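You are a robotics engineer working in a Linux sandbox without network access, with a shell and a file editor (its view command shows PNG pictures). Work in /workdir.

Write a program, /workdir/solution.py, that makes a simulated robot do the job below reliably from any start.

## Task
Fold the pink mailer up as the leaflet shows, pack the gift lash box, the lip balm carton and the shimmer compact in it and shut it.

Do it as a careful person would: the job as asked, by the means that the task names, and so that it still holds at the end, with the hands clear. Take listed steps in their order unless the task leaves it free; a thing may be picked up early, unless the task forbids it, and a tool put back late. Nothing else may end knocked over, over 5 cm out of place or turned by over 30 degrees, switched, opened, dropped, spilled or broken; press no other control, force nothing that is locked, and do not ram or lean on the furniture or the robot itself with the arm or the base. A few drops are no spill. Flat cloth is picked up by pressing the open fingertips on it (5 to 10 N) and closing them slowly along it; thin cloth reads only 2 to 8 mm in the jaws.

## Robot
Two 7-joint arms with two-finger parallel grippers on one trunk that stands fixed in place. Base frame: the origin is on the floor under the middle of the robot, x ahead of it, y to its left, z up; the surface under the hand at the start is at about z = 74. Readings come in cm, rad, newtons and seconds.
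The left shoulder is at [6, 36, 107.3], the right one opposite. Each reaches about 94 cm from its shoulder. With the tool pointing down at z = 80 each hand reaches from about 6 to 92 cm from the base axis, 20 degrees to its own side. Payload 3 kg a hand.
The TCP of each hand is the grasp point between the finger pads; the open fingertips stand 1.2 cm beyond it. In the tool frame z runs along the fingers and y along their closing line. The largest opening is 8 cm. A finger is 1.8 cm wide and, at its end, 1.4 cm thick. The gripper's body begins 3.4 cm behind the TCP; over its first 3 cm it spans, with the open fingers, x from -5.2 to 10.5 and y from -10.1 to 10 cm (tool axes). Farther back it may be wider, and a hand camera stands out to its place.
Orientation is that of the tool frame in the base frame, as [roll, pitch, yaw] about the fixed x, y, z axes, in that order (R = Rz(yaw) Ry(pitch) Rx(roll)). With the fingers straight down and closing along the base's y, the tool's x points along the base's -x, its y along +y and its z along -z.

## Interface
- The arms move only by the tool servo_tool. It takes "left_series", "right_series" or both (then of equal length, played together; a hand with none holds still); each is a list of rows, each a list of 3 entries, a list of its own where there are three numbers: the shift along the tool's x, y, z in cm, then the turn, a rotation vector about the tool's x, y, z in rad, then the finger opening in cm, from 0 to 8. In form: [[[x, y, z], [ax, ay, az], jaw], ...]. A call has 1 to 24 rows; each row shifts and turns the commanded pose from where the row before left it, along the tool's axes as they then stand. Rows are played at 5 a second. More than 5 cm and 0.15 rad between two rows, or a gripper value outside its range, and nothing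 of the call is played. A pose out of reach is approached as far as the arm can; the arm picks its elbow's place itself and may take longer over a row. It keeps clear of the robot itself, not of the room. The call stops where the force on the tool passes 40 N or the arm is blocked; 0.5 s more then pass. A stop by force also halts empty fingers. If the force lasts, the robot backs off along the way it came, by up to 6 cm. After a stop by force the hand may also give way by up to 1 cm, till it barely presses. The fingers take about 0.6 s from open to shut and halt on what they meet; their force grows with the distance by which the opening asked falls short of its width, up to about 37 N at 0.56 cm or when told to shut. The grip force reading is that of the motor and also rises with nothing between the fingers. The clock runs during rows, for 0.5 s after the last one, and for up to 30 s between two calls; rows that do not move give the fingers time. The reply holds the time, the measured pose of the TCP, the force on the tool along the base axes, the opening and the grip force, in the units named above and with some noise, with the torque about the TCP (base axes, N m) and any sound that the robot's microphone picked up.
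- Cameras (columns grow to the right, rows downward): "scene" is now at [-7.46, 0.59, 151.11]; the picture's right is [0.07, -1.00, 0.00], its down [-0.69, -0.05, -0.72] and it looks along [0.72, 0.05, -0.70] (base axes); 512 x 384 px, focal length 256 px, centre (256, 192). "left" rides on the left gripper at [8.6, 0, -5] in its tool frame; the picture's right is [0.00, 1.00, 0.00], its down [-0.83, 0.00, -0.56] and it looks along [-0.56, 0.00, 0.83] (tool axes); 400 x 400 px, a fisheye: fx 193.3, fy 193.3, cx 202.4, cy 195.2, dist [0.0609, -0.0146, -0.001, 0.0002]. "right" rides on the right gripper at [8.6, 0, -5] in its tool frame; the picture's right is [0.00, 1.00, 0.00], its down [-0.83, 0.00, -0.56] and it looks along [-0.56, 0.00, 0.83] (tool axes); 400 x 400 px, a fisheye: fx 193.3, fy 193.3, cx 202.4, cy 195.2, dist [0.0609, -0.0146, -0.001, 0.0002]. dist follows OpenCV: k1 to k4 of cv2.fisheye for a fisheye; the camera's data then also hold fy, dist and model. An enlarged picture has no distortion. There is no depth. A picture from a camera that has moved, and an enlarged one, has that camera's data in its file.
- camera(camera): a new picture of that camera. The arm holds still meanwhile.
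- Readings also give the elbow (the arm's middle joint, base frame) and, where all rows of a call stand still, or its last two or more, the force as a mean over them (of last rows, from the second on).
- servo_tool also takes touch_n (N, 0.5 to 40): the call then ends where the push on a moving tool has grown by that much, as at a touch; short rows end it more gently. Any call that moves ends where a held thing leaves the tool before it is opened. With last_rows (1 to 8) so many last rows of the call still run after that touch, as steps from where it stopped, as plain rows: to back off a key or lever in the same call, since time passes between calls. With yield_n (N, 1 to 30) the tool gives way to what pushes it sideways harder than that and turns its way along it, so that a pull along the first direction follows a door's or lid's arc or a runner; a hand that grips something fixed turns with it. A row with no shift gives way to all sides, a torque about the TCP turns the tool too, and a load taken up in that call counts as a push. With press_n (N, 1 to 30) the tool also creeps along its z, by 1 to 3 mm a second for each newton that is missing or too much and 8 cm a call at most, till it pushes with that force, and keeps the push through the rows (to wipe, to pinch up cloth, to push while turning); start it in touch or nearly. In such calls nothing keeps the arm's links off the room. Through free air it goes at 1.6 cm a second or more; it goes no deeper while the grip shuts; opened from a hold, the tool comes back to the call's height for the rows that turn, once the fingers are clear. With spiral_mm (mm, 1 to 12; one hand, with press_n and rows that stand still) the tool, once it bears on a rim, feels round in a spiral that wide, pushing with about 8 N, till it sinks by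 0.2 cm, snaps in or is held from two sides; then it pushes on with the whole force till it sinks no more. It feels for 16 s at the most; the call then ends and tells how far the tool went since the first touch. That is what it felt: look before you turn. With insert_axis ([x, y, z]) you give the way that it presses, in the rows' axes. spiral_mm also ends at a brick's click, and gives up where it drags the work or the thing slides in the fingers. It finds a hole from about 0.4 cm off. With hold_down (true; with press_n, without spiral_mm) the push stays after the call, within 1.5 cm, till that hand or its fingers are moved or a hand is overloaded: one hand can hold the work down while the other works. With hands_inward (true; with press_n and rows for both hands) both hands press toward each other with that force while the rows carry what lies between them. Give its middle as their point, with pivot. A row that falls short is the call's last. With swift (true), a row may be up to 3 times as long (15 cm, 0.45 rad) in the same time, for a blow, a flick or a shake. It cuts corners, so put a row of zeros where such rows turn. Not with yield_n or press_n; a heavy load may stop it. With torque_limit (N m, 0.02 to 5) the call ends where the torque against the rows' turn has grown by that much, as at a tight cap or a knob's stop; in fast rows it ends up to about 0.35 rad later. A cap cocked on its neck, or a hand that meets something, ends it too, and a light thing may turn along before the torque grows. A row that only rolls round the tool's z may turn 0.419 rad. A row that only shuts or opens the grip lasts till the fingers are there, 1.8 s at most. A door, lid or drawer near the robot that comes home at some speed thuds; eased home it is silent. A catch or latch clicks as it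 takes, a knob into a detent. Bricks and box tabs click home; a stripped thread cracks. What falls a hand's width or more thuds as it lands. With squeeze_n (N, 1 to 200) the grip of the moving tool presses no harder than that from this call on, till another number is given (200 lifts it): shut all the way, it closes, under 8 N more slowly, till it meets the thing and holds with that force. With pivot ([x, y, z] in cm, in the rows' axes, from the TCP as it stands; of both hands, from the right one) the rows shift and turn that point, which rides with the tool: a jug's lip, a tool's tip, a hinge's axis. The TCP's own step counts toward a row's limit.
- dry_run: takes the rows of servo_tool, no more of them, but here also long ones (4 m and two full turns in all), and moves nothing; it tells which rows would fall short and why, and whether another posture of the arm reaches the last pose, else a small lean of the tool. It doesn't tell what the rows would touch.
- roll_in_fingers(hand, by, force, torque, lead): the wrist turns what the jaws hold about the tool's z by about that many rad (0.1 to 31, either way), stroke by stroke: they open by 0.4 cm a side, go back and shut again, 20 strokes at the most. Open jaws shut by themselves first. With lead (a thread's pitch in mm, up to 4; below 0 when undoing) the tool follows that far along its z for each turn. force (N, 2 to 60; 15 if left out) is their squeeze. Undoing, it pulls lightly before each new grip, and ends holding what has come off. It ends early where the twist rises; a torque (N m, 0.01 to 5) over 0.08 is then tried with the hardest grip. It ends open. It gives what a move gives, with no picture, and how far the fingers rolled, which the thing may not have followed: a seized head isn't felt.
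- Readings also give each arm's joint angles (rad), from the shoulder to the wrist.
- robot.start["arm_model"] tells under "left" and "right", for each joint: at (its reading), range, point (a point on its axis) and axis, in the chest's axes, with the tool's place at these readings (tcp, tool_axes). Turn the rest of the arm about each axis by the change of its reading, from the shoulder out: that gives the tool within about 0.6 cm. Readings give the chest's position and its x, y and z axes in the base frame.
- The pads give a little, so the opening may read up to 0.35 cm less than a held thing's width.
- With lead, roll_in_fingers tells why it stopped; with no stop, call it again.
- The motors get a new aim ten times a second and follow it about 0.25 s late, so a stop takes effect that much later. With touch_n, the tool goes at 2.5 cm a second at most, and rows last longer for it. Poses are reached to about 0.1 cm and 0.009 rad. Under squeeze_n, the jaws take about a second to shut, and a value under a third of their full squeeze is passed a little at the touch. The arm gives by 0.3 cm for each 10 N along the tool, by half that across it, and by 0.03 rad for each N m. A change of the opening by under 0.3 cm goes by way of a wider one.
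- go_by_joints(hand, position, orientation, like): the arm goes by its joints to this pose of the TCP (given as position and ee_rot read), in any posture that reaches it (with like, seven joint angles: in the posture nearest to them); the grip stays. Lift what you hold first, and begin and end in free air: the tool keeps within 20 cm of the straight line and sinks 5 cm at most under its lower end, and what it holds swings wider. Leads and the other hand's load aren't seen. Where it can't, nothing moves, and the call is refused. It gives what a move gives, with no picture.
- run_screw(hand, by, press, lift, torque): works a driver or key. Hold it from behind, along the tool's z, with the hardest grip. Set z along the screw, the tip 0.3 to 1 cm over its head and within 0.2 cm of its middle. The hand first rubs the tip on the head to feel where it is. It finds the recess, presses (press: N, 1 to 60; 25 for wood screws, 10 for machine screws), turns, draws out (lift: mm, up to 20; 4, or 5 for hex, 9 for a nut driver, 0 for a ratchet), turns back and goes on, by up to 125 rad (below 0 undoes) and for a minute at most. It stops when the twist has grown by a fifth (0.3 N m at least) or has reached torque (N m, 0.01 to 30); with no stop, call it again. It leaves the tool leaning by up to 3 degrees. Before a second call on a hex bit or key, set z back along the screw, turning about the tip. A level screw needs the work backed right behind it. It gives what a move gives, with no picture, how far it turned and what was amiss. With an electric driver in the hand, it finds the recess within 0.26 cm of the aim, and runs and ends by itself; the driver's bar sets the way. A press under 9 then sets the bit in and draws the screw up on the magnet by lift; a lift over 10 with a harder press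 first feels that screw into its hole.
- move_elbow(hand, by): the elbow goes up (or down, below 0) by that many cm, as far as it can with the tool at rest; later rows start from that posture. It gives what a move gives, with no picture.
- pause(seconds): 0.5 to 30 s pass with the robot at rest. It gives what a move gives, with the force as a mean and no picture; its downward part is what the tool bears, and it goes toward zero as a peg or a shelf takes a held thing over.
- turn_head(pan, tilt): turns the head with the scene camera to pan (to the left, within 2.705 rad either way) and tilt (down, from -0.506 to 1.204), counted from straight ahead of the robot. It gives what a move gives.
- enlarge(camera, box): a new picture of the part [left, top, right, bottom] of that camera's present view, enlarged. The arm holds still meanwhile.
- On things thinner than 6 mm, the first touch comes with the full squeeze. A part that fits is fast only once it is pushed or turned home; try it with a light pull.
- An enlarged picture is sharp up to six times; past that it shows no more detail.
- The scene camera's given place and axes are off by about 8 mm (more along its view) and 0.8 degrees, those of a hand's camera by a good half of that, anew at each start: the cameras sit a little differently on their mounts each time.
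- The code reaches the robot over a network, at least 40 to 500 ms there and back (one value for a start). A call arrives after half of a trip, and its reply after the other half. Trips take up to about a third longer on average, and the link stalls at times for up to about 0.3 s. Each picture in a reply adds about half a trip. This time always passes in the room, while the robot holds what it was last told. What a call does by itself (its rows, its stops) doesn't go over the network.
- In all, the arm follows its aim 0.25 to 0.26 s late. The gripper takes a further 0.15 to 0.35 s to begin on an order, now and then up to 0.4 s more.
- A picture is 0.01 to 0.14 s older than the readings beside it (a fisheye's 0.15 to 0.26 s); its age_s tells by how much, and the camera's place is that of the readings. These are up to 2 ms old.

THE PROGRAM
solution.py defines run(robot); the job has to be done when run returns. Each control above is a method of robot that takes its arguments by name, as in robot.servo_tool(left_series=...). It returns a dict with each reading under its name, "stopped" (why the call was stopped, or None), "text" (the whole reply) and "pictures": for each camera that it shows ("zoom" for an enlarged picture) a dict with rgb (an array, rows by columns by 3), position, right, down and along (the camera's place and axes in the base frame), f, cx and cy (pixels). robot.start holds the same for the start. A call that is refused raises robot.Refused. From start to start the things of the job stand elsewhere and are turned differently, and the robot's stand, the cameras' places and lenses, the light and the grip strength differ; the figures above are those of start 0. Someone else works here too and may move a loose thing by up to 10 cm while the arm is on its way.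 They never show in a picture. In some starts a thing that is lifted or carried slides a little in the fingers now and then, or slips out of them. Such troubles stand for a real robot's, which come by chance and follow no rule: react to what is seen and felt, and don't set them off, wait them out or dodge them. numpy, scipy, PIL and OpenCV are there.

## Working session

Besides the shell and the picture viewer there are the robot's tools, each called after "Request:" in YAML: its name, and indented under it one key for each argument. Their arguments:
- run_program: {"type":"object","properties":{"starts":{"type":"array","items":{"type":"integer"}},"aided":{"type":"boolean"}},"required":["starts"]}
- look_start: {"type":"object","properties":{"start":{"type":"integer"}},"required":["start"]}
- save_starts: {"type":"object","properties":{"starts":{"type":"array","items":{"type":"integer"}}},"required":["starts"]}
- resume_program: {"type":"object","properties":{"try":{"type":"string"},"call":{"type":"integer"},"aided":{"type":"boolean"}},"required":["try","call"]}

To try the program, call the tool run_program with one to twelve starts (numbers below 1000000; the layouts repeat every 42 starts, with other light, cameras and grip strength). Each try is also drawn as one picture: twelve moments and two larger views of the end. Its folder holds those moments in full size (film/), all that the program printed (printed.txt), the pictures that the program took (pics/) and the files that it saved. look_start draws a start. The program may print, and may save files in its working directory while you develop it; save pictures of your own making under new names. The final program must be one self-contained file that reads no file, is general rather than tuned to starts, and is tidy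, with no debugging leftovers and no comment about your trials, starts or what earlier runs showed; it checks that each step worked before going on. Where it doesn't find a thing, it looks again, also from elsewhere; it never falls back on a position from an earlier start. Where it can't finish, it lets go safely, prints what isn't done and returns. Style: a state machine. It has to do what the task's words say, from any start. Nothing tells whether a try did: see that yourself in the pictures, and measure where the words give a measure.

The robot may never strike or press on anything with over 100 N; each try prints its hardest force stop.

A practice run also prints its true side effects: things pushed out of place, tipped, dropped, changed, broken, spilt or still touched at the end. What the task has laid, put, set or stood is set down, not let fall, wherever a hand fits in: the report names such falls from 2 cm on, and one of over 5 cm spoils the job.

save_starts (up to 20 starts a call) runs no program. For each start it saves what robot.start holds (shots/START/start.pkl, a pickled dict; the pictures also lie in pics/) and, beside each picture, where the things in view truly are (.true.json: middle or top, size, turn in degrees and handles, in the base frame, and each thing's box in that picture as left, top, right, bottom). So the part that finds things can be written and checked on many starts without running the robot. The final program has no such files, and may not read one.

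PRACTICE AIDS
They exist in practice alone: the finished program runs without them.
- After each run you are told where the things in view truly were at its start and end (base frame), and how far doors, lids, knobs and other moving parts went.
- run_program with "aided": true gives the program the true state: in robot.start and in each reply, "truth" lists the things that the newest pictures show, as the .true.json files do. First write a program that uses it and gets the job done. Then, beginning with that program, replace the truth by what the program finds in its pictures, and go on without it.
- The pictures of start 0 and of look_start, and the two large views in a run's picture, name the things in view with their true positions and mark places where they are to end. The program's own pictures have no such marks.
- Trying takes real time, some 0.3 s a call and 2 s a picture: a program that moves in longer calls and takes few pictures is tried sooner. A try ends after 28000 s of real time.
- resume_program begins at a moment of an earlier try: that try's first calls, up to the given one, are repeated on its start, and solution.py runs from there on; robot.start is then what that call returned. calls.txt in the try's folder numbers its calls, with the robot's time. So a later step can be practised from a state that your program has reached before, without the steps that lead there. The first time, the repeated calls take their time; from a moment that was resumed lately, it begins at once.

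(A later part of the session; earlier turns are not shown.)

```bash
cd /workdir; ls runs | tail -20; wc -l src/*.py
```

```text
055_start1
055_start12
055_start16
055_start7
056_start0
056_start10
056_start11
056_start13
056_start17
056_start22
056_start4
056_start9
057_start0
057_start13
057_start22
057_start23
057_start25
057_start26
057_start29
057_start5
  201 src/a_base.py
  277 src/b_vision.py
   99 src/c_table.py
  187 src/d_arms.py
  198 src/e_poses.py
  107 src/f_plan.py
  599 src/g_job.py
   63 src/h_run.py
 1731 total
```

```bash
cd /workdir; cat src/g_job.py
```

```text
# ---------------------------------------------------------------- the job

ELBOW_SWING = {1: 0, -1: 50}


def angles(name, low, high, step=5):
    return [{name: float(angle)} for angle in range(low, high + 1, step)]


def side_parts(side):
    return [f'{HAND[side]} {part}' for part in ('outer', 'ridge', 'inner')]


def side_shapes(side):
    """How a side may stand: latched, flat or anywhere on its way."""
    shapes = [(90, 88, 92), (0, 0, 0)] + [(outer, top / 2, top / 2)
                                         for outer in range(15, 76, 10) for top in range(10, 131, 20)]
    return [dict(zip(side_parts(side), shape)) for shape in shapes]


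def ear_shapes(side):
    return [angles(f'{HAND[side]} front ear', -10, 110), angles(f'{HAND[side]} back ear', -50, 110)]


def lid_shapes():
    """How the lid may stand: with its tuck flap behind the front wall, or not."""
    return ([{'lid': lid, 'tuck': 90} for lid in range(92, 63, -4)]
            + [{'lid': lid, 'tuck': tuck} for lid in range(0, 89, 4) for tuck in (15, 40, 65)])


def front_hand(frame):
    """The hand that lifts the front wall: the one on whose side that wall lies."""
    return -1 if -240 < wrap(frame.yaw + 90) - 90 < (-100 if frame.x > 48 else -115) else 1


def require(condition, complaint):
    if not condition:
        raise Trouble(complaint)


class Work:
    """What all steps share: the mailer as last seen, the hand that holds its front wall, and looking."""

    def __init__(self, robot):
        self.arms = Arms(robot)
        self.eyes = Eyes(self.arms)
        self.mailer = self.table = self.holder = self.grasp = None
        self.latched, self.unpacked, self.unsure = set(), list(GIFTS), []

    @property
    def frame(self):
        return self.mailer.frame

    def fold(self, name):
        return self.mailer.folds[name]

    def expect(self, folds):
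        self.mailer = self.mailer.but(folds)

    def look(self, *doubts, cameras=()):
        fixed = {'front'} if self.holder else set()
        fixed |= {f'{HAND[side]} {part}' for side in self.latched
                  for part in ('outer', 'ridge', 'inner', 'front ear', 'back ear')}
        bent = {name for name in PANELS if self.fold(name)} | {name for choices in doubts for name in choices[0]}
        views = self.eyes.round_mailer(self.mailer)
        seen = follow_mailer(self.mailer, views, doubts, sorted(bent - fixed), cameras)
        require(agreement(seen, views) > 0.33, 'the mailer is not seen where it should be')
        self.mailer = seen

    def withdraw(self, side, swing=0):
        """Takes a hand that is clear of the mailer to its lookout."""
        pose = lookout(self.frame, side)
        self.arms.go(side, pose, pose, step=4.5)
        self.arms.set_elbow(side, swing)

    def step_aside(self, side, swing=0):
        self.arms.go(side, aside(side), step=4.5)
        self.arms.set_elbow(side, swing)

    def take_front(self, side, x, angle=HELD):
        """Has this hand pinch the front wall and stand it at this angle; the other hand lets go of it."""
        if self.holder == side and abs(self.frame.to_local(self.grasp.position)[0] - x) > 1.5:
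            self.let_go()
        if self.holder != side:
            start, jaw = (HELD, 4) if self.holder or self.latched else (68, 6)
            pose = round_front(self.frame, side, x, start, jaw)
            self.withdraw(side, ELBOW_SWING[side])
            self.arms.go(side, pose.shifted(self.frame.along(6 * side, -1, 9)), pose.backed(4.5))
            self.arms.go(side, pose, step=1)
            self.arms.grip(side, 0, squeeze_n=200)
            require(0.1 < self.arms.width(side) < 0.7, 'the front wall is not in the fingers')
            if self.holder:
                self.let_go(HELD)
            self.holder, self.grasp = side, pose.opened(0)
            self.expect({'front': start})
        self.stand_front(angle)

    def stand_front(self, angle):
        crease, axis = self.frame.point(0, -6.4, CARD / 2), self.frame.along(1, 0, 0)
        change = self.fold('front') - angle
        path = [self.grasp.turned(crease, axis, part) for part in np.linspace(0, change, int(abs(change) / 5) + 2)]
        if change or self.arms.aims[self.holder].position[2] < self.grasp.position[2] - 0.1:
            self.arms.go(self.holder, *path)
        self.grasp = path[-1]
        self.expect({'front': angle})

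    def let_go(self, angle=None):
        """The holding hand eases the front wall to where it rests, opens and goes to its lookout."""
        if self.holder:
            self.stand_front(angle or (HELD if self.latched or self.holder < 0 else 54))
            side, self.holder = self.holder, None
            self.arms.grip(side, 3 if self.fold('front') == HELD else 6)
            clear = self.arms.aims[side].backed(5)
            self.arms.go(side, clear, clear.shifted(self.frame.along(5 * side, -4, 3)))
            self.withdraw(side)

    def press_front(self, push):
        self.arms.go(self.holder, self.grasp.raised(-push / 24), step=0.3)
        self.arms.bear(self.holder, push)

    def carry(self, goal):
        side, start = self.holder, self.frame
        self.step_aside(-side)
        route = plan_route(self.mailer, side, self.grasp, goal, self.table)
        self.arms.go(side, self.grasp.raised(0.4), *[self.grasp.carried(start, frame).raised(0.4) for frame in route],
                     self.grasp.carried(start, goal))
        self.grasp, self.mailer = self.grasp.carried(start, goal), self.mailer.but(frame=goal)
        require(self.arms.width(side) > 0.1, 'the mailer slipped from the fingers')
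        self.withdraw(-side)

    def present(self, side, x, work, wish):
        """Brings the mailer to where the work has room, and leaves this hand holding the front wall upright."""
        if self.unpacked:
            self.table.find_gifts(self.eyes.over_gifts(), self.unpacked)
        goal = choose_place(self.mailer.but({'front': HELD}), work, wish, self.table)
        if goal is not self.frame:
            if round_front(self.frame, side, x, HELD).stretch(side) < STRETCH:
                self.take_front(side, x)
            else:
                self.take_front(-side, -6 * side)
            self.carry(goal)
            self.look()
        self.take_front(side, x)

    def free_hands(self):
        """Lets go of everything and draws both hands back the way their fingers point."""
        for side in sorted(HAND, key=lambda side: side == self.holder):
            if self.arms.width(side) > 3 and self.arms.read(side, 'finger_force') > 10:
                self.arms.feel(side, self.arms.aims[side].raised(TABLE - self.arms.pose(side).tip()[2]), 0.3)
            if self.arms.pose(side).tip()[2] < TABLE + 27:
                clear = self.arms.aims[side].opened(min(8, max(3, self.arms.width(side) + 1)))
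                self.arms.go(side, clear, clear.backed(0.6), step=0.2)
                clear = clear.backed(9 if clear.axes[2, 2] > -0.5 else 6)
                self.arms.go(side, clear, clear.raised(max(0, TABLE + 16 - clear.tip()[2])))
            self.step_aside(side)
        self.holder = None


class Job(Work):
    """The steps. Each one does what is still missing of its part, checks the result and raises Trouble if it is bad."""

    def __init__(self, robot):
        super().__init__(robot)
        self.head_poses = itertools.cycle(((0.1, 0.85), (0.25, 0.8), (-0.05, 0.9)))

    def survey(self):
        arms, eyes = self.arms, self.eyes
        arms.move({side: [aside(side)] for side in HAND}, step=4.5)
        for side in HAND:
            arms.set_elbow(side)
        eyes.mounts.update({camera: np.zeros(6) for camera in MOUNT_DOUBT})
        eyes.turn_head(*next(self.head_poses))
        blank = search_mailer(eyes.over_table())
        middle, views = blank.frame.point(0, 6, 0), []
        for side, x, y, heading in ((-1, -10, 13, -25), (-1, -10, -13, -25), (-1, -2, 14, -110), (1, -14, -16, 50)):
            station = Pose(vec(np.clip(middle[0] + x, 36, 64), middle[1] + y, 100), turn(UP, heading) @ FINGERS_DOWN, 8)
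            arms.move({side: [station] * 2, -side: [aside(-side)] * 2}, step=4.5)
            views.append(eyes.view(HAND[side]))
        arms.go(1, aside(1), step=4.5)
        views.append(eyes.zoom(middle, 36))
        blank = eyes.calibrate(blank, views[:-1], views[-1])
        require(min(agreement(blank, [view]) for view in views) > 0.5, 'the flat mailer is not seen clearly')
        self.table = Table(eyes.over_table(), self.eyes.over_gifts(), blank)
        self.mailer = blank

    def fold_front(self):
        arms, self.unsure = self.arms, [angles('front', 0, 90)]
        if self.fold('front') > 40:
            return
        side = front_hand(self.frame)
        self.step_aside(side)
        self.step_aside(-side, 30)
        for _ in range(3):
            frame = self.frame
            x = choose_x(frame, lambda x: front_wall_work(frame, side, x), 4.4 * side if abs(wrap(frame.yaw + 90)) < 55 else 0, self.table)
            arms.go(-side, *[on_floor(frame, -side, -0.4 * x).backed(distance) for distance in (12, 4)])
            arms.go(side, at_edge(frame, x, 1, 9, 12).shifted(vec(-2, -8 * side, 0)), at_edge(frame, x, 1, 8, 6))
            self.look()
            if self.frame.gap(frame) < 1.5:
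                break
            self.withdraw(side)
        arms.rest_on(-side, on_floor(self.frame, -side, -0.4 * x), 19)
        self.lift_front(side, x)
        self.withdraw(side)
        arms.go(-side, arms.aims[-side].raised(1.2), step=0.4)
        arms.go(-side, arms.aims[-side].backed(10))
        self.withdraw(-side)
        self.look(angles('front', 0, 70))
        require(self.fold('front') > 40, 'the front wall did not come up')

    def lift_front(self, side, x):
        """One finger's side lifts the edge a little by friction, the other gets under it and swings the wall up."""
        arms, frame = self.arms, self.frame
        if self.fold('front') < 6:
            out, edge = 6.3 - 0.4, None
            arms.go(side, at_edge(frame, x, 1, 7.3, 1.2, swing=5))
            arms.go(side, at_edge(frame, x, 1, 7.2, 0.3, swing=5), at_edge(frame, x, 1, 6.8, 0.22, swing=5), step=0.12)
            low = 0.13 - 0.8 * (arms.pose(side).tip(-0.87, -2.4)[2] - arms.aims[side].tip(-0.87, -2.4)[2])
            arms.go(side, at_edge(frame, x, 1, 6.7, low, swing=5))
            while edge is None:
                arms.go(side, at_edge(frame, x, 1, out, low, swing=5), step=0.12)
                push = arms.force(side) @ frame.along(0, -1, 0)
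                if push > 7:
                    edge = -6.4 - frame.to_local(arms.pose(side).tip(-0.87, -2.4))[1]
                else:
                    out -= np.clip((9 - push) / 20, 0.1, 0.4)
                    require(out > 4.9, 'the edge of the front wall is not felt')
            arms.go(side, *[at_edge(frame, x, 1, out, low + 4.8 * sin(roll), roll, 5) for roll in range(1, 7)],
                    *[at_edge(frame, x, 1, out, low + 0.5, 6, swing) for swing in (3.3, 1.7, 0)],
                    *[at_edge(frame, x, -1, out, low, 6, swing) for swing in (-1.7, -3.3, -5)])
            give, lifts = 0.85 * (edge - out), [(low + 1.74 * sin(pry), pry) for pry in range(2, 17, 2)]
        else:
            edge, give, lifts = 6.3, 0.45, [(max(0.15, 6.3 * sin(self.fold('front')) - 0.8), 16)]
            arms.go(side, at_edge(frame, x, -1, 7.5, lifts[0][0], 6, -5, 16))
        lifts += [(up, 16) for up in np.arange(lifts[-1][0] + 0.17, 4.85, 0.26)]
        arms.go(side, *[at_edge(frame, x, -1, edge - 6.3 + np.sqrt(6.3 ** 2 - (up + 0.4) ** 2) - 0.5 * sin(pry)
                                - ramp(up, (1.5, 4), (give, 0.15)), up, 6, -5, pry) for up, pry in lifts], step=0.4)

        def sweep(angle):
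            slant = ramp(angle, (60, 90), (1, 0))
            return at_edge(frame, x, -1, edge - 6.16 + 4.85 * cos(angle) / sin(angle), 4.85, *(slant * vec(6, -5, 16)))

        arms.go(side, *map(sweep, range(60, 101, 4)))
        arms.wait(2)
        arms.go(side, sweep(80), sweep(65), at_edge(frame, x, -1, 7, 4.85), step=1)
        arms.go(side, at_edge(frame, x, -1, 9, 10).shifted(vec(-2, -8 * side, 0)))

    def square_up(self):
        """Drags the blank by its front wall to where both hands can work on it."""
        if self.fold('back') > 20:
            return
        frame = self.frame
        side = 1 if round_front(frame, 1, 6, 68).stretch(1) < STRETCH + 1 or frame.yaw > -60 else -1
        self.table.find_gifts(self.eyes.over_gifts(), self.unpacked)
        goal = choose_place(self.mailer, back_wall_work(frame), (47, 24), self.table)
        if goal is not frame:
            x = choose_x(frame, lambda x: [(side, round_front(frame, side, x, 68))], 3 * side, self.table)
            self.take_front(side, x, 68 if side > 0 else HELD)
            self.carry(goal)
            self.let_go()
            self.look(angles('front', 35, 70), cameras=('scene',))
            require(self.frame.gap(goal) < 4, 'the mailer did not arrive at its place')

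    def fold_back(self):
        arms, self.unsure = self.arms, [angles('front', 30, 90), angles('back', 0, 110)]
        if self.fold('back') > 82:
            return
        if self.fold('back') < 25:
            self.square_up()
            self.start_back()
        else:
            start = behind_wing(self.frame, max(30, self.fold('back') + 0.5 * self.fold('lid') - 15), 14.3)
            arms.go(-1, start.shifted(self.frame.along(-9, 0, 0)), start)
        frame = self.frame
        arms.go(1, on_right_flap(frame).raised(10))
        arms.rest_on(1, on_right_flap(frame), 18)
        start = np.degrees(np.arctan2(*(frame.to_local(arms.aims[-1].tip()) - (0, 6.4, 0))[:0:-1]))
        arms.go(-1, *[behind_wing(frame, angle, ramp(angle, (50, 120), (14.3, 13.4)))
                      for angle in np.linspace(start + 10, 151, 23)])
        arms.go(1, arms.aims[1].raised(1.2), step=0.4)
        round_about = [Pose.by_tip(frame.point(21, 4, 12), leaning(frame, 10), 8),
                       Pose.by_tip(frame.point(19, 10, 12), leaning(frame, 90), 8),
                       on_back(frame, 118).shifted(frame.along(0, 2, 3))]
        arms.go(1, arms.aims[1].raised(3), *round_about)
        self.expect({'back': 138, 'lid': 10, 'left wing': 8})
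        self.look(angles('back', 0, 150))
        require(self.fold('back') > 132, 'the back wall did not come over')
        frame = self.frame
        arms.go(1, *[on_back(frame, angle) for angle in [*range(120, 137, 4), *np.linspace(138, 158, 19)]])
        arms.wait(6)
        arms.go(1, *[on_back(frame, angle) for angle in range(158, 117, -5)], *round_about[::-1])
        arms.go(-1, *[behind_wing(frame, angle, 13.4) for angle in range(150, 74, -5)],
                behind_wing(frame, 75, 13.4).shifted(frame.along(-10, 0, 4)))
        for side in HAND:
            self.withdraw(side)
        self.expect({'back': 90, 'lid': 1, 'left back ear': -35, 'right back ear': -35})
        self.look(angles('back', 45, 110), *[angles(f'{hand} back ear', -60, 10) for hand in HAND.values()])
< truncated lines 299-327 >
...ar_shapes(side))
        return min(self.fold(f'{HAND[side]} {end} ear') for end in ('front', 'back'))

    def fold_ears(self, side):
        arms, hand, self.unsure = self.arms, HAND[side], [angles('front', 40, 90), *ear_shapes(side)]
        work = ear_work(self.frame, side) + (side_work(self.frame, side) if side > 0 else [])
        self.present(-side, -6 * side, work, (52, 22))
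        self.withdraw(side, ELBOW_SWING[side])
        self.look_at_ears(side)
        frame, wall, out = self.frame, self.fold('back'), self.frame.along(4 * side, 0, 0)
        if self.fold(f'{hand} front ear') < 80:
            path = [on_front_ear(frame, side, angle)
                    for angle in np.linspace(np.clip(self.fold(f'{hand} front ear') - 25, -14, 50), 158, 17)]
            arms.go(side, path[0].shifted(out + 5 * UP), path[0].shifted(0.5 * out + UP), *path)
            arms.wait(2)
            arms.go(side, *[on_front_ear(frame, side, angle) for angle in range(144, 73, -14)],
                    on_front_ear(frame, side, 72).shifted(2 * out + 3 * UP))
        if self.fold(f'{hand} back ear') < 35:
            path = [behind_back_ear(frame, side, wall, angle) for angle in (-60, *range(-48, 73, 10))]
            arms.go(side, *[pose.shifted(1.6 * out + 3 * UP) for pose in (path[5], path[0])], path[0].raised(2), *path)
            arms.wait(1)
            path = [behind_back_ear(frame, side, wall, angle) for angle in (55, 38)]
            arms.go(side, *path, path[-1].shifted(1.5 * out + 3 * UP))
        if self.fold(f'{hand} back ear') < 80:
            beside = Pose.by_tip(frame.point(23 * side, 0, 9), leaning(frame, -90), 8)
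            path = [on_back_ear(frame, side, wall, angle) for angle in np.linspace(25, 150, 14)]
            arms.go(side, beside, path[0].shifted(out + 2 * UP), path[0].shifted(out), *path)
            arms.wait(4)
            path = [on_back_ear(frame, side, wall, angle) for angle in range(137, 71, -13)]
            arms.go(side, *path, path[-1].shifted(out + 2 * UP), beside)
        self.withdraw(side)
        require(self.look_at_ears(side) > 75, f'the {hand} ears do not stay in')

    def is_rolled_in(self, side):
        outer, ridge, inner = map(self.fold, side_parts(side))
        return outer > 80 and ridge + inner > 155

    def fold_side(self, side):
        if not self.is_rolled_in(side):
            self.close_side(side)
            self.look(side_shapes(side))
            require(self.is_rolled_in(side), f'the {HAND[side]} side did not latch')
        self.latched.add(side)
        self.expect(side_shapes(side)[0] | {f'{HAND[side]} {end} ear': 90 for end in ('front', 'back')})

    def close_side(self, side):
        work = side_work(self.frame, side) + (ear_work(self.frame, side) if side > 0 else lid_work(self.frame))
        self.present(-side, -6 * side, work, (52, 22) if side > 0 else (52, 15))
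        outer, ridge, inner = map(self.fold, side_parts(side))
        if outer < 20 and self.look_at_ears(side) < 73:
            self.fold_ears(side)
        self.unsure = [angles('front', 40, 90), side_shapes(side)]
        if outer < 20:
            self.raise_flap(side)
            self.roll_in(side, 40, 22)
        else:
            self.press_front(16)
            self.roll_in(side, outer, ridge + inner)
        self.latch(side)
        self.stand_front(HELD)
        self.withdraw(side)

    def raise_flap(self, side):
        """The holding hand lifts the mailer, the other one gets under the side's flap and breaks its creases."""
        arms, frame = self.arms, self.frame
        arms.move({side: [under_flap(frame, side, 26.5, 8), under_flap(frame, side, 26.5, 1.6)],
                   -side: [self.grasp, self.grasp.raised(6)]})
        arms.go(side, under_flap(frame, side, 21.8, 1.6), step=1.2)
        arms.go(-side, self.grasp.raised(0.5), self.grasp, step=0.8)
        require(arms.width(-side) > 0.1, 'the mailer slipped from the fingers')
        self.press_front(16)
        folds = [(outer, 8) for outer in np.linspace(14, 90, 13)] + [(90, top) for top in np.linspace(20, 62, 5)]
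        path = [on_flap(frame, side, *fold) for fold in folds + [(85, 40), (65, 30), (40, 25)]]
        arms.go(side, *path, path[-1].shifted(frame.along(3 * side, 0, 2)))

    def roll_in(self, side, outer, top):
        """From these folds, stands the outer wall upright and turns the inner wall over the ears."""
        frame = self.frame
        if top < 60:
            path = [astride(frame, side, angle, top + 2, 3.2, ramp(angle, (40, 90), (36, 30)))
                    for angle in np.linspace(outer, 90, 7)]
            path = [path[0].shifted(frame.along(3 * side, 0, 0)), *path,
                    *[astride(frame, side, 90, angle, 3.2, 28) for angle in np.linspace(top + 13, 86, 8)],
                    *[astride(frame, side, 90, angle, 3.2, 26, gap) for angle, gap in ((88, 0.9), (90, 0.5), (92, 0.25))]]
        else:
            path = [on_outer(frame, side, angle) for angle in np.linspace(outer - 14, 90, 10)]
            path = [path[0].backed(8), *path, *[astride(frame, side, 90, angle, 3.2, 26, 0) for angle in (70, 80, 90)]]
        self.arms.go(side, *path, *[astride(frame, side, 90, angle, 3.2, 26, 0) for angle in (94, 96, 98)],
                     *[astride(frame, side, 90, angle, ramp(angle, (100, 145), (3.2, 4.4)),
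                               ramp(angle, (100, 145), (25, 4)), 0.05) for angle in np.linspace(103, 145, 11)])

    def latch(self, side):
        """Squeezes a side's two walls together and presses the ridge with the palm till the tabs click home."""
        arms, frame, clicks = self.arms, self.frame.moved(0.05 * side, 0), self.arms.clicks
        arms.go(side, *[round_ridge(frame, side, width, 2.55) for width in (3.2, 2.8, 2.4, 2.0, 1.6, 1.25)],
                *[round_ridge(self.frame, side, 0.5, 2.55)] * 8)
        frame = self.frame
        for _ in range(2):
            push = arms.force(side) @ frame.along(1, 0, 0)
            if abs(push) > 3:
                frame = frame.moved(np.clip(push / 22, -0.4, 0.4), 0)
                arms.go(side, round_ridge(frame, side, 0.5, 2.55))
        outward = turn(UP, bearing(side, frame.point(10 * side, 0, 0)))[:, 0]

        def at(z, jaw, inward=0.0):
            return round_ridge(frame, side, 0.9, z, jaw).shifted(
                frame.along(-side * inward, 0, 0) - 0.25 * max(0, 2.2 - z) * outward)

        def press(force, jaw, rows, inward=0.0, squeeze=200):
            arms.go(side, *[at(2.15 - force / stiffness, jaw, inward + 0.012 * row) for row in range(rows)],
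                    step=0.25, squeeze_n=squeeze)
            return arms.clicks > clicks

        arms.go(side, *[at(z, 1.1) for z in (2.5, 2.45, 2.4, 2.3, 1.3)], step=0.3)
        stiffness = np.clip(arms.force(side)[2] / max(0.5, arms.pose(side).tip()[2] - TABLE - 1.3), 16, 32)
        for squeeze in (13, 15, 11, 17):
            if press(26, 1.1, 9):
                break
            arms.go(side, at(2.4, 1.1), step=0.5)
            arms.go(side, *[at(2.4, 0)] * 8, squeeze_n=7)
            if press(31, 0, 11, squeeze=squeeze) or press(31, 1.1, 8, 0.13):
                break
            arms.go(side, at(2.45, 1.1), step=0.5)
            arms.go(side, *[at(2.45, 0.5)] * 6, *[at(z, 1.1) for z in (2.44, 2.4, 2.3)])
        press(27, 1.4, 6, 0.1)
        arms.go(side, at(2.4, 1.4), at(2.8, 3), at(10, 3), step=1.2)

    def pack(self, gift):
        self.unsure = []
        self.let_go()
        self.arms.go(-1, lookout(self.frame, -1), step=4.5)
        self.step_aside(1)
        self.look()
        if not gift.lies_in(self.frame, self.eyes.zoom(self.frame.origin, 20)):
            self.seek(gift)
            self.pick_up(gift)
            self.put_in(gift)
        self.unpacked.remove(gift)
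        self.table.gifts.pop(gift, None)

    def seek(self, gift):
        """Looks for a gift with the head's camera, and failing that with the right hand's."""
        if any(self.table.find_gifts(view(), [gift]) for view in (self.eyes.over_gifts, self.eyes.over_table)):
            return
        for x, y in ((45, -30), (64, -30), (64, -8), (45, -8)):
            station = Pose(vec(x, y, 104), FINGERS_DOWN, 8)
            self.arms.go(1, station, station, step=4.5)
            if self.table.find_gifts(self.eyes.view('right'), [gift]):
                return
        raise Trouble(f'the {gift.name} is not seen')

    def pick_up(self, gift):
        arms, frame = self.arms, self.table.gifts[gift]
        arms.go(1, round_gift(gift, frame, 14), step=4.5)
        for height in (6, 6, 14, 6, 6):
            arms.go(1, round_gift(gift, frame, height), round_gift(gift, frame, height))
            seen = gift.find(self.eyes.view('right'), frame.origin[:2], (16, 16))
            near = seen and height < 10 and np.linalg.norm(seen.origin - frame.origin) < 1.2
            frame = self.table.gifts[gift] = seen or frame
            if near:
                break
        else:
            raise Trouble(f'the {gift.name} is not seen from above')
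        arms.go(1, round_gift(gift, frame, 2.6))
        arms.go(1, round_gift(gift, frame, 0.6), step=0.4, touch_n=8)
        arms.feel(1, round_gift(gift, frame, -BOARD - 0.2))
        arms.go(1, arms.aims[1].raised(max(0.1, 0.45 - 4 * abs(arms.aims[1].axes[2, 1]))))
        arms.grip(1, 0, squeeze_n=20)
        self.check_hold(gift)

    def check_hold(self, gift):
        require(gift.width - 1.2 < self.arms.width(1) < gift.width + 0.8, f'the {gift.name} is not in the fingers')

    def put_in(self, gift):
        """Carries the gift low over the table, then over the side wall and down as far as the hand fits."""
        arms = self.arms
        arms.go(1, arms.aims[1].raised(3), over_slot(self.frame, 26, 4))
        self.check_hold(gift)
        self.look()
        frame = self.frame
        arms.go(1, *[over_slot(frame, x, z) for x, z in ((24, 4), (22, 9), (gift.slot, 9), (gift.slot, 4.5))])
        self.check_hold(gift)
        arms.feel(1, over_slot(frame, gift.slot, 2.2), 0.3)
        arms.grip(1, arms.width(1) + 0.7)
        arms.go(1, over_slot(frame, gift.slot, 11).opened(arms.aims[1].jaw), over_slot(frame, 0, 12).opened(8))
        inside = gift.lies_in(frame, self.eyes.view('right'))
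        arms.go(1, over_slot(frame, 26, 12).opened(8))
        require(inside, f'the {gift.name} is not in the mailer')

    def lid_lean(self):
        return self.fold('back') + self.fold('lid') - 90

    def fold_tuck(self):
        arms, self.unsure = self.arms, [angles('tuck', 0, 70)]
        self.withdraw(1)
        self.look(*self.unsure)
        if self.fold('tuck') < 30:
            self.present(-1, -6, lid_work(self.frame), (52, 15))
            self.press_front(12)
            frame, lid, start = self.frame, self.lid_lean(), self.fold('tuck')
            arms.go(1, round_tuck(frame, lid, start, 5, 18), round_tuck(frame, lid, start, 5))
            arms.grip(1, 0, squeeze_n=200)
            if arms.width(1) > 0.1:
                arms.go(1, *[round_tuck(frame, lid, angle, 0) for angle in np.linspace(start, 92, 14)])
                arms.wait(1)
                arms.go(1, *[round_tuck(frame, lid, angle, 0) for angle in np.linspace(92, 48, 5)])
            arms.grip(1, 3)
            arms.go(1, round_tuck(frame, lid, 48, 3, 19))
            self.withdraw(1)
            self.look(*self.unsure)
            require(self.fold('tuck') > 30, 'the tuck flap is not folded')

    def fold_wing(self, side):
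        arms, name = self.arms, f'{HAND[side]} wing'
        self.unsure = [angles(name, 0, 120, 4)]
        if self.holder == side:
            self.withdraw(-side)
        self.present(-side, -6 if side > 0 else 5, lid_work(self.frame), (52, 15))
        self.press_front(12)
        for hold in (0.5, 4, 12):
            frame, lid = self.frame, self.lid_lean()
            path = [on_wing(frame, side, lid, angle) for angle in (-30, *range(-10, 81, 10))]
            arms.go(side, path[0].shifted(frame.along(7 * side, 0, 0)), *path,
                    *[round_wing(frame, side, lid, 9.95, 3.4, jaw) for jaw in (1, 2, 3, 4.4, 4.4, 4.4)])
            arms.go(side, round_wing(frame, side, lid, 6.2, 3.4, 4.4), step=0.6)
            arms.go(side, *[round_wing(frame, side, lid, 6.2, *jaws) for jaws in ((3, 3.7), (2.5, 3), (2, 2.3), (1.4, 1.6))],
                    round_wing(frame, side, lid, 6.2, 0.8, 1).opened(0), squeeze_n=200)
            arms.wait(hold)
            arms.go(side, *[round_wing(frame, side, lid, 6.2, *jaws) for jaws in ((1.5, 2), (2.4, 3.2), (3.4, 4.4), (3.4, 4.4))],
                    round_wing(frame, side, lid, 10.5, 3.4, 4.4), step=1.2)
            arms.go(side, round_wing(frame, side, lid, 19, 3.4, 4.4))
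            self.withdraw(side)
            self.look(*self.unsure)
            if self.fold(name) > 90:
                return
        require(self.fold(name) > 86, f'the {name} does not stay in')

    def shut(self):
        arms = self.arms
        self.let_go()
        self.look()
        frame, self.unsure = self.frame, [lid_shapes()]
        arms.go(1, on_ridge(frame, 5, 19))
        arms.rest_on(1, on_ridge(frame, 0), 17)
        stages = [(-4, 30, 0, 0), (-4, 50, 0, 0), (-1, 65, 0, 0), (3, 80, 0, 0), (8, 95, 0, 0), (14, 105, 3, 0),
                  (22, 110, 8, 0.1), (30, 112, 13, 0.2), (38, 113, 18, 0.3), (46, 113, 23, 0.3), (53, 113, 28, 0.3),
                  (59, 113, 32, 0.3), (64, 113, 35, 0.3), (68, 112, 35, 0.3), (71, 110, 35, 0.3)]
        path = [on_tuck(frame, *stage) for stage in stages]
        arms.go(-1, path[0].shifted(frame.along(-22, 0, 3)), path[0].raised(3), path[0])
        arms.go(-1, *path, step=1)
        arms.go(-1, *[on_lid(frame, 71 + 5 * part, 35 * (1 - part), 4 + 2.5 * part) for part in np.linspace(0.2, 1, 6)])
        arms.go(-1, on_lid(frame, 92, 0, 6.5), step=0.5)
        arms.go(-1, *[on_lid(frame, 92, 12, jaw) for jaw in (6.5, 6.1, 5.7, 5.35, 5, 4.65, 4.3)])
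        arms.wait(10)
        arms.go(-1, on_lid(frame, 92, 12, 4.3).opened(6).raised(0.6), on_lid(frame, 92, 0, 6).raised(10), step=1)
        arms.go(1, on_ridge(frame, 1), on_ridge(frame, 5, 19))
        for side in HAND:
            self.withdraw(side)
        arms.wait(3)
        self.look(*self.unsure)
        require(self.lid_lean() > 86 and self.fold('tuck') > 75, 'the lid does not stay shut')

    def recover(self):
        """Lets go, and finds the mailer and the folds that were being made afresh."""
        self.free_hands()
        if self.table:
            view = self.eyes.over_table()
            self.mailer = max((follow_mailer(guess, [view], self.unsure, [])
                               for guess in (self.mailer, search_mailer(view, self.mailer.folds))),
                              key=lambda guess: agreement(guess, [view]))
            for side in HAND:
                self.withdraw(side)
            self.look(*self.unsure)
```

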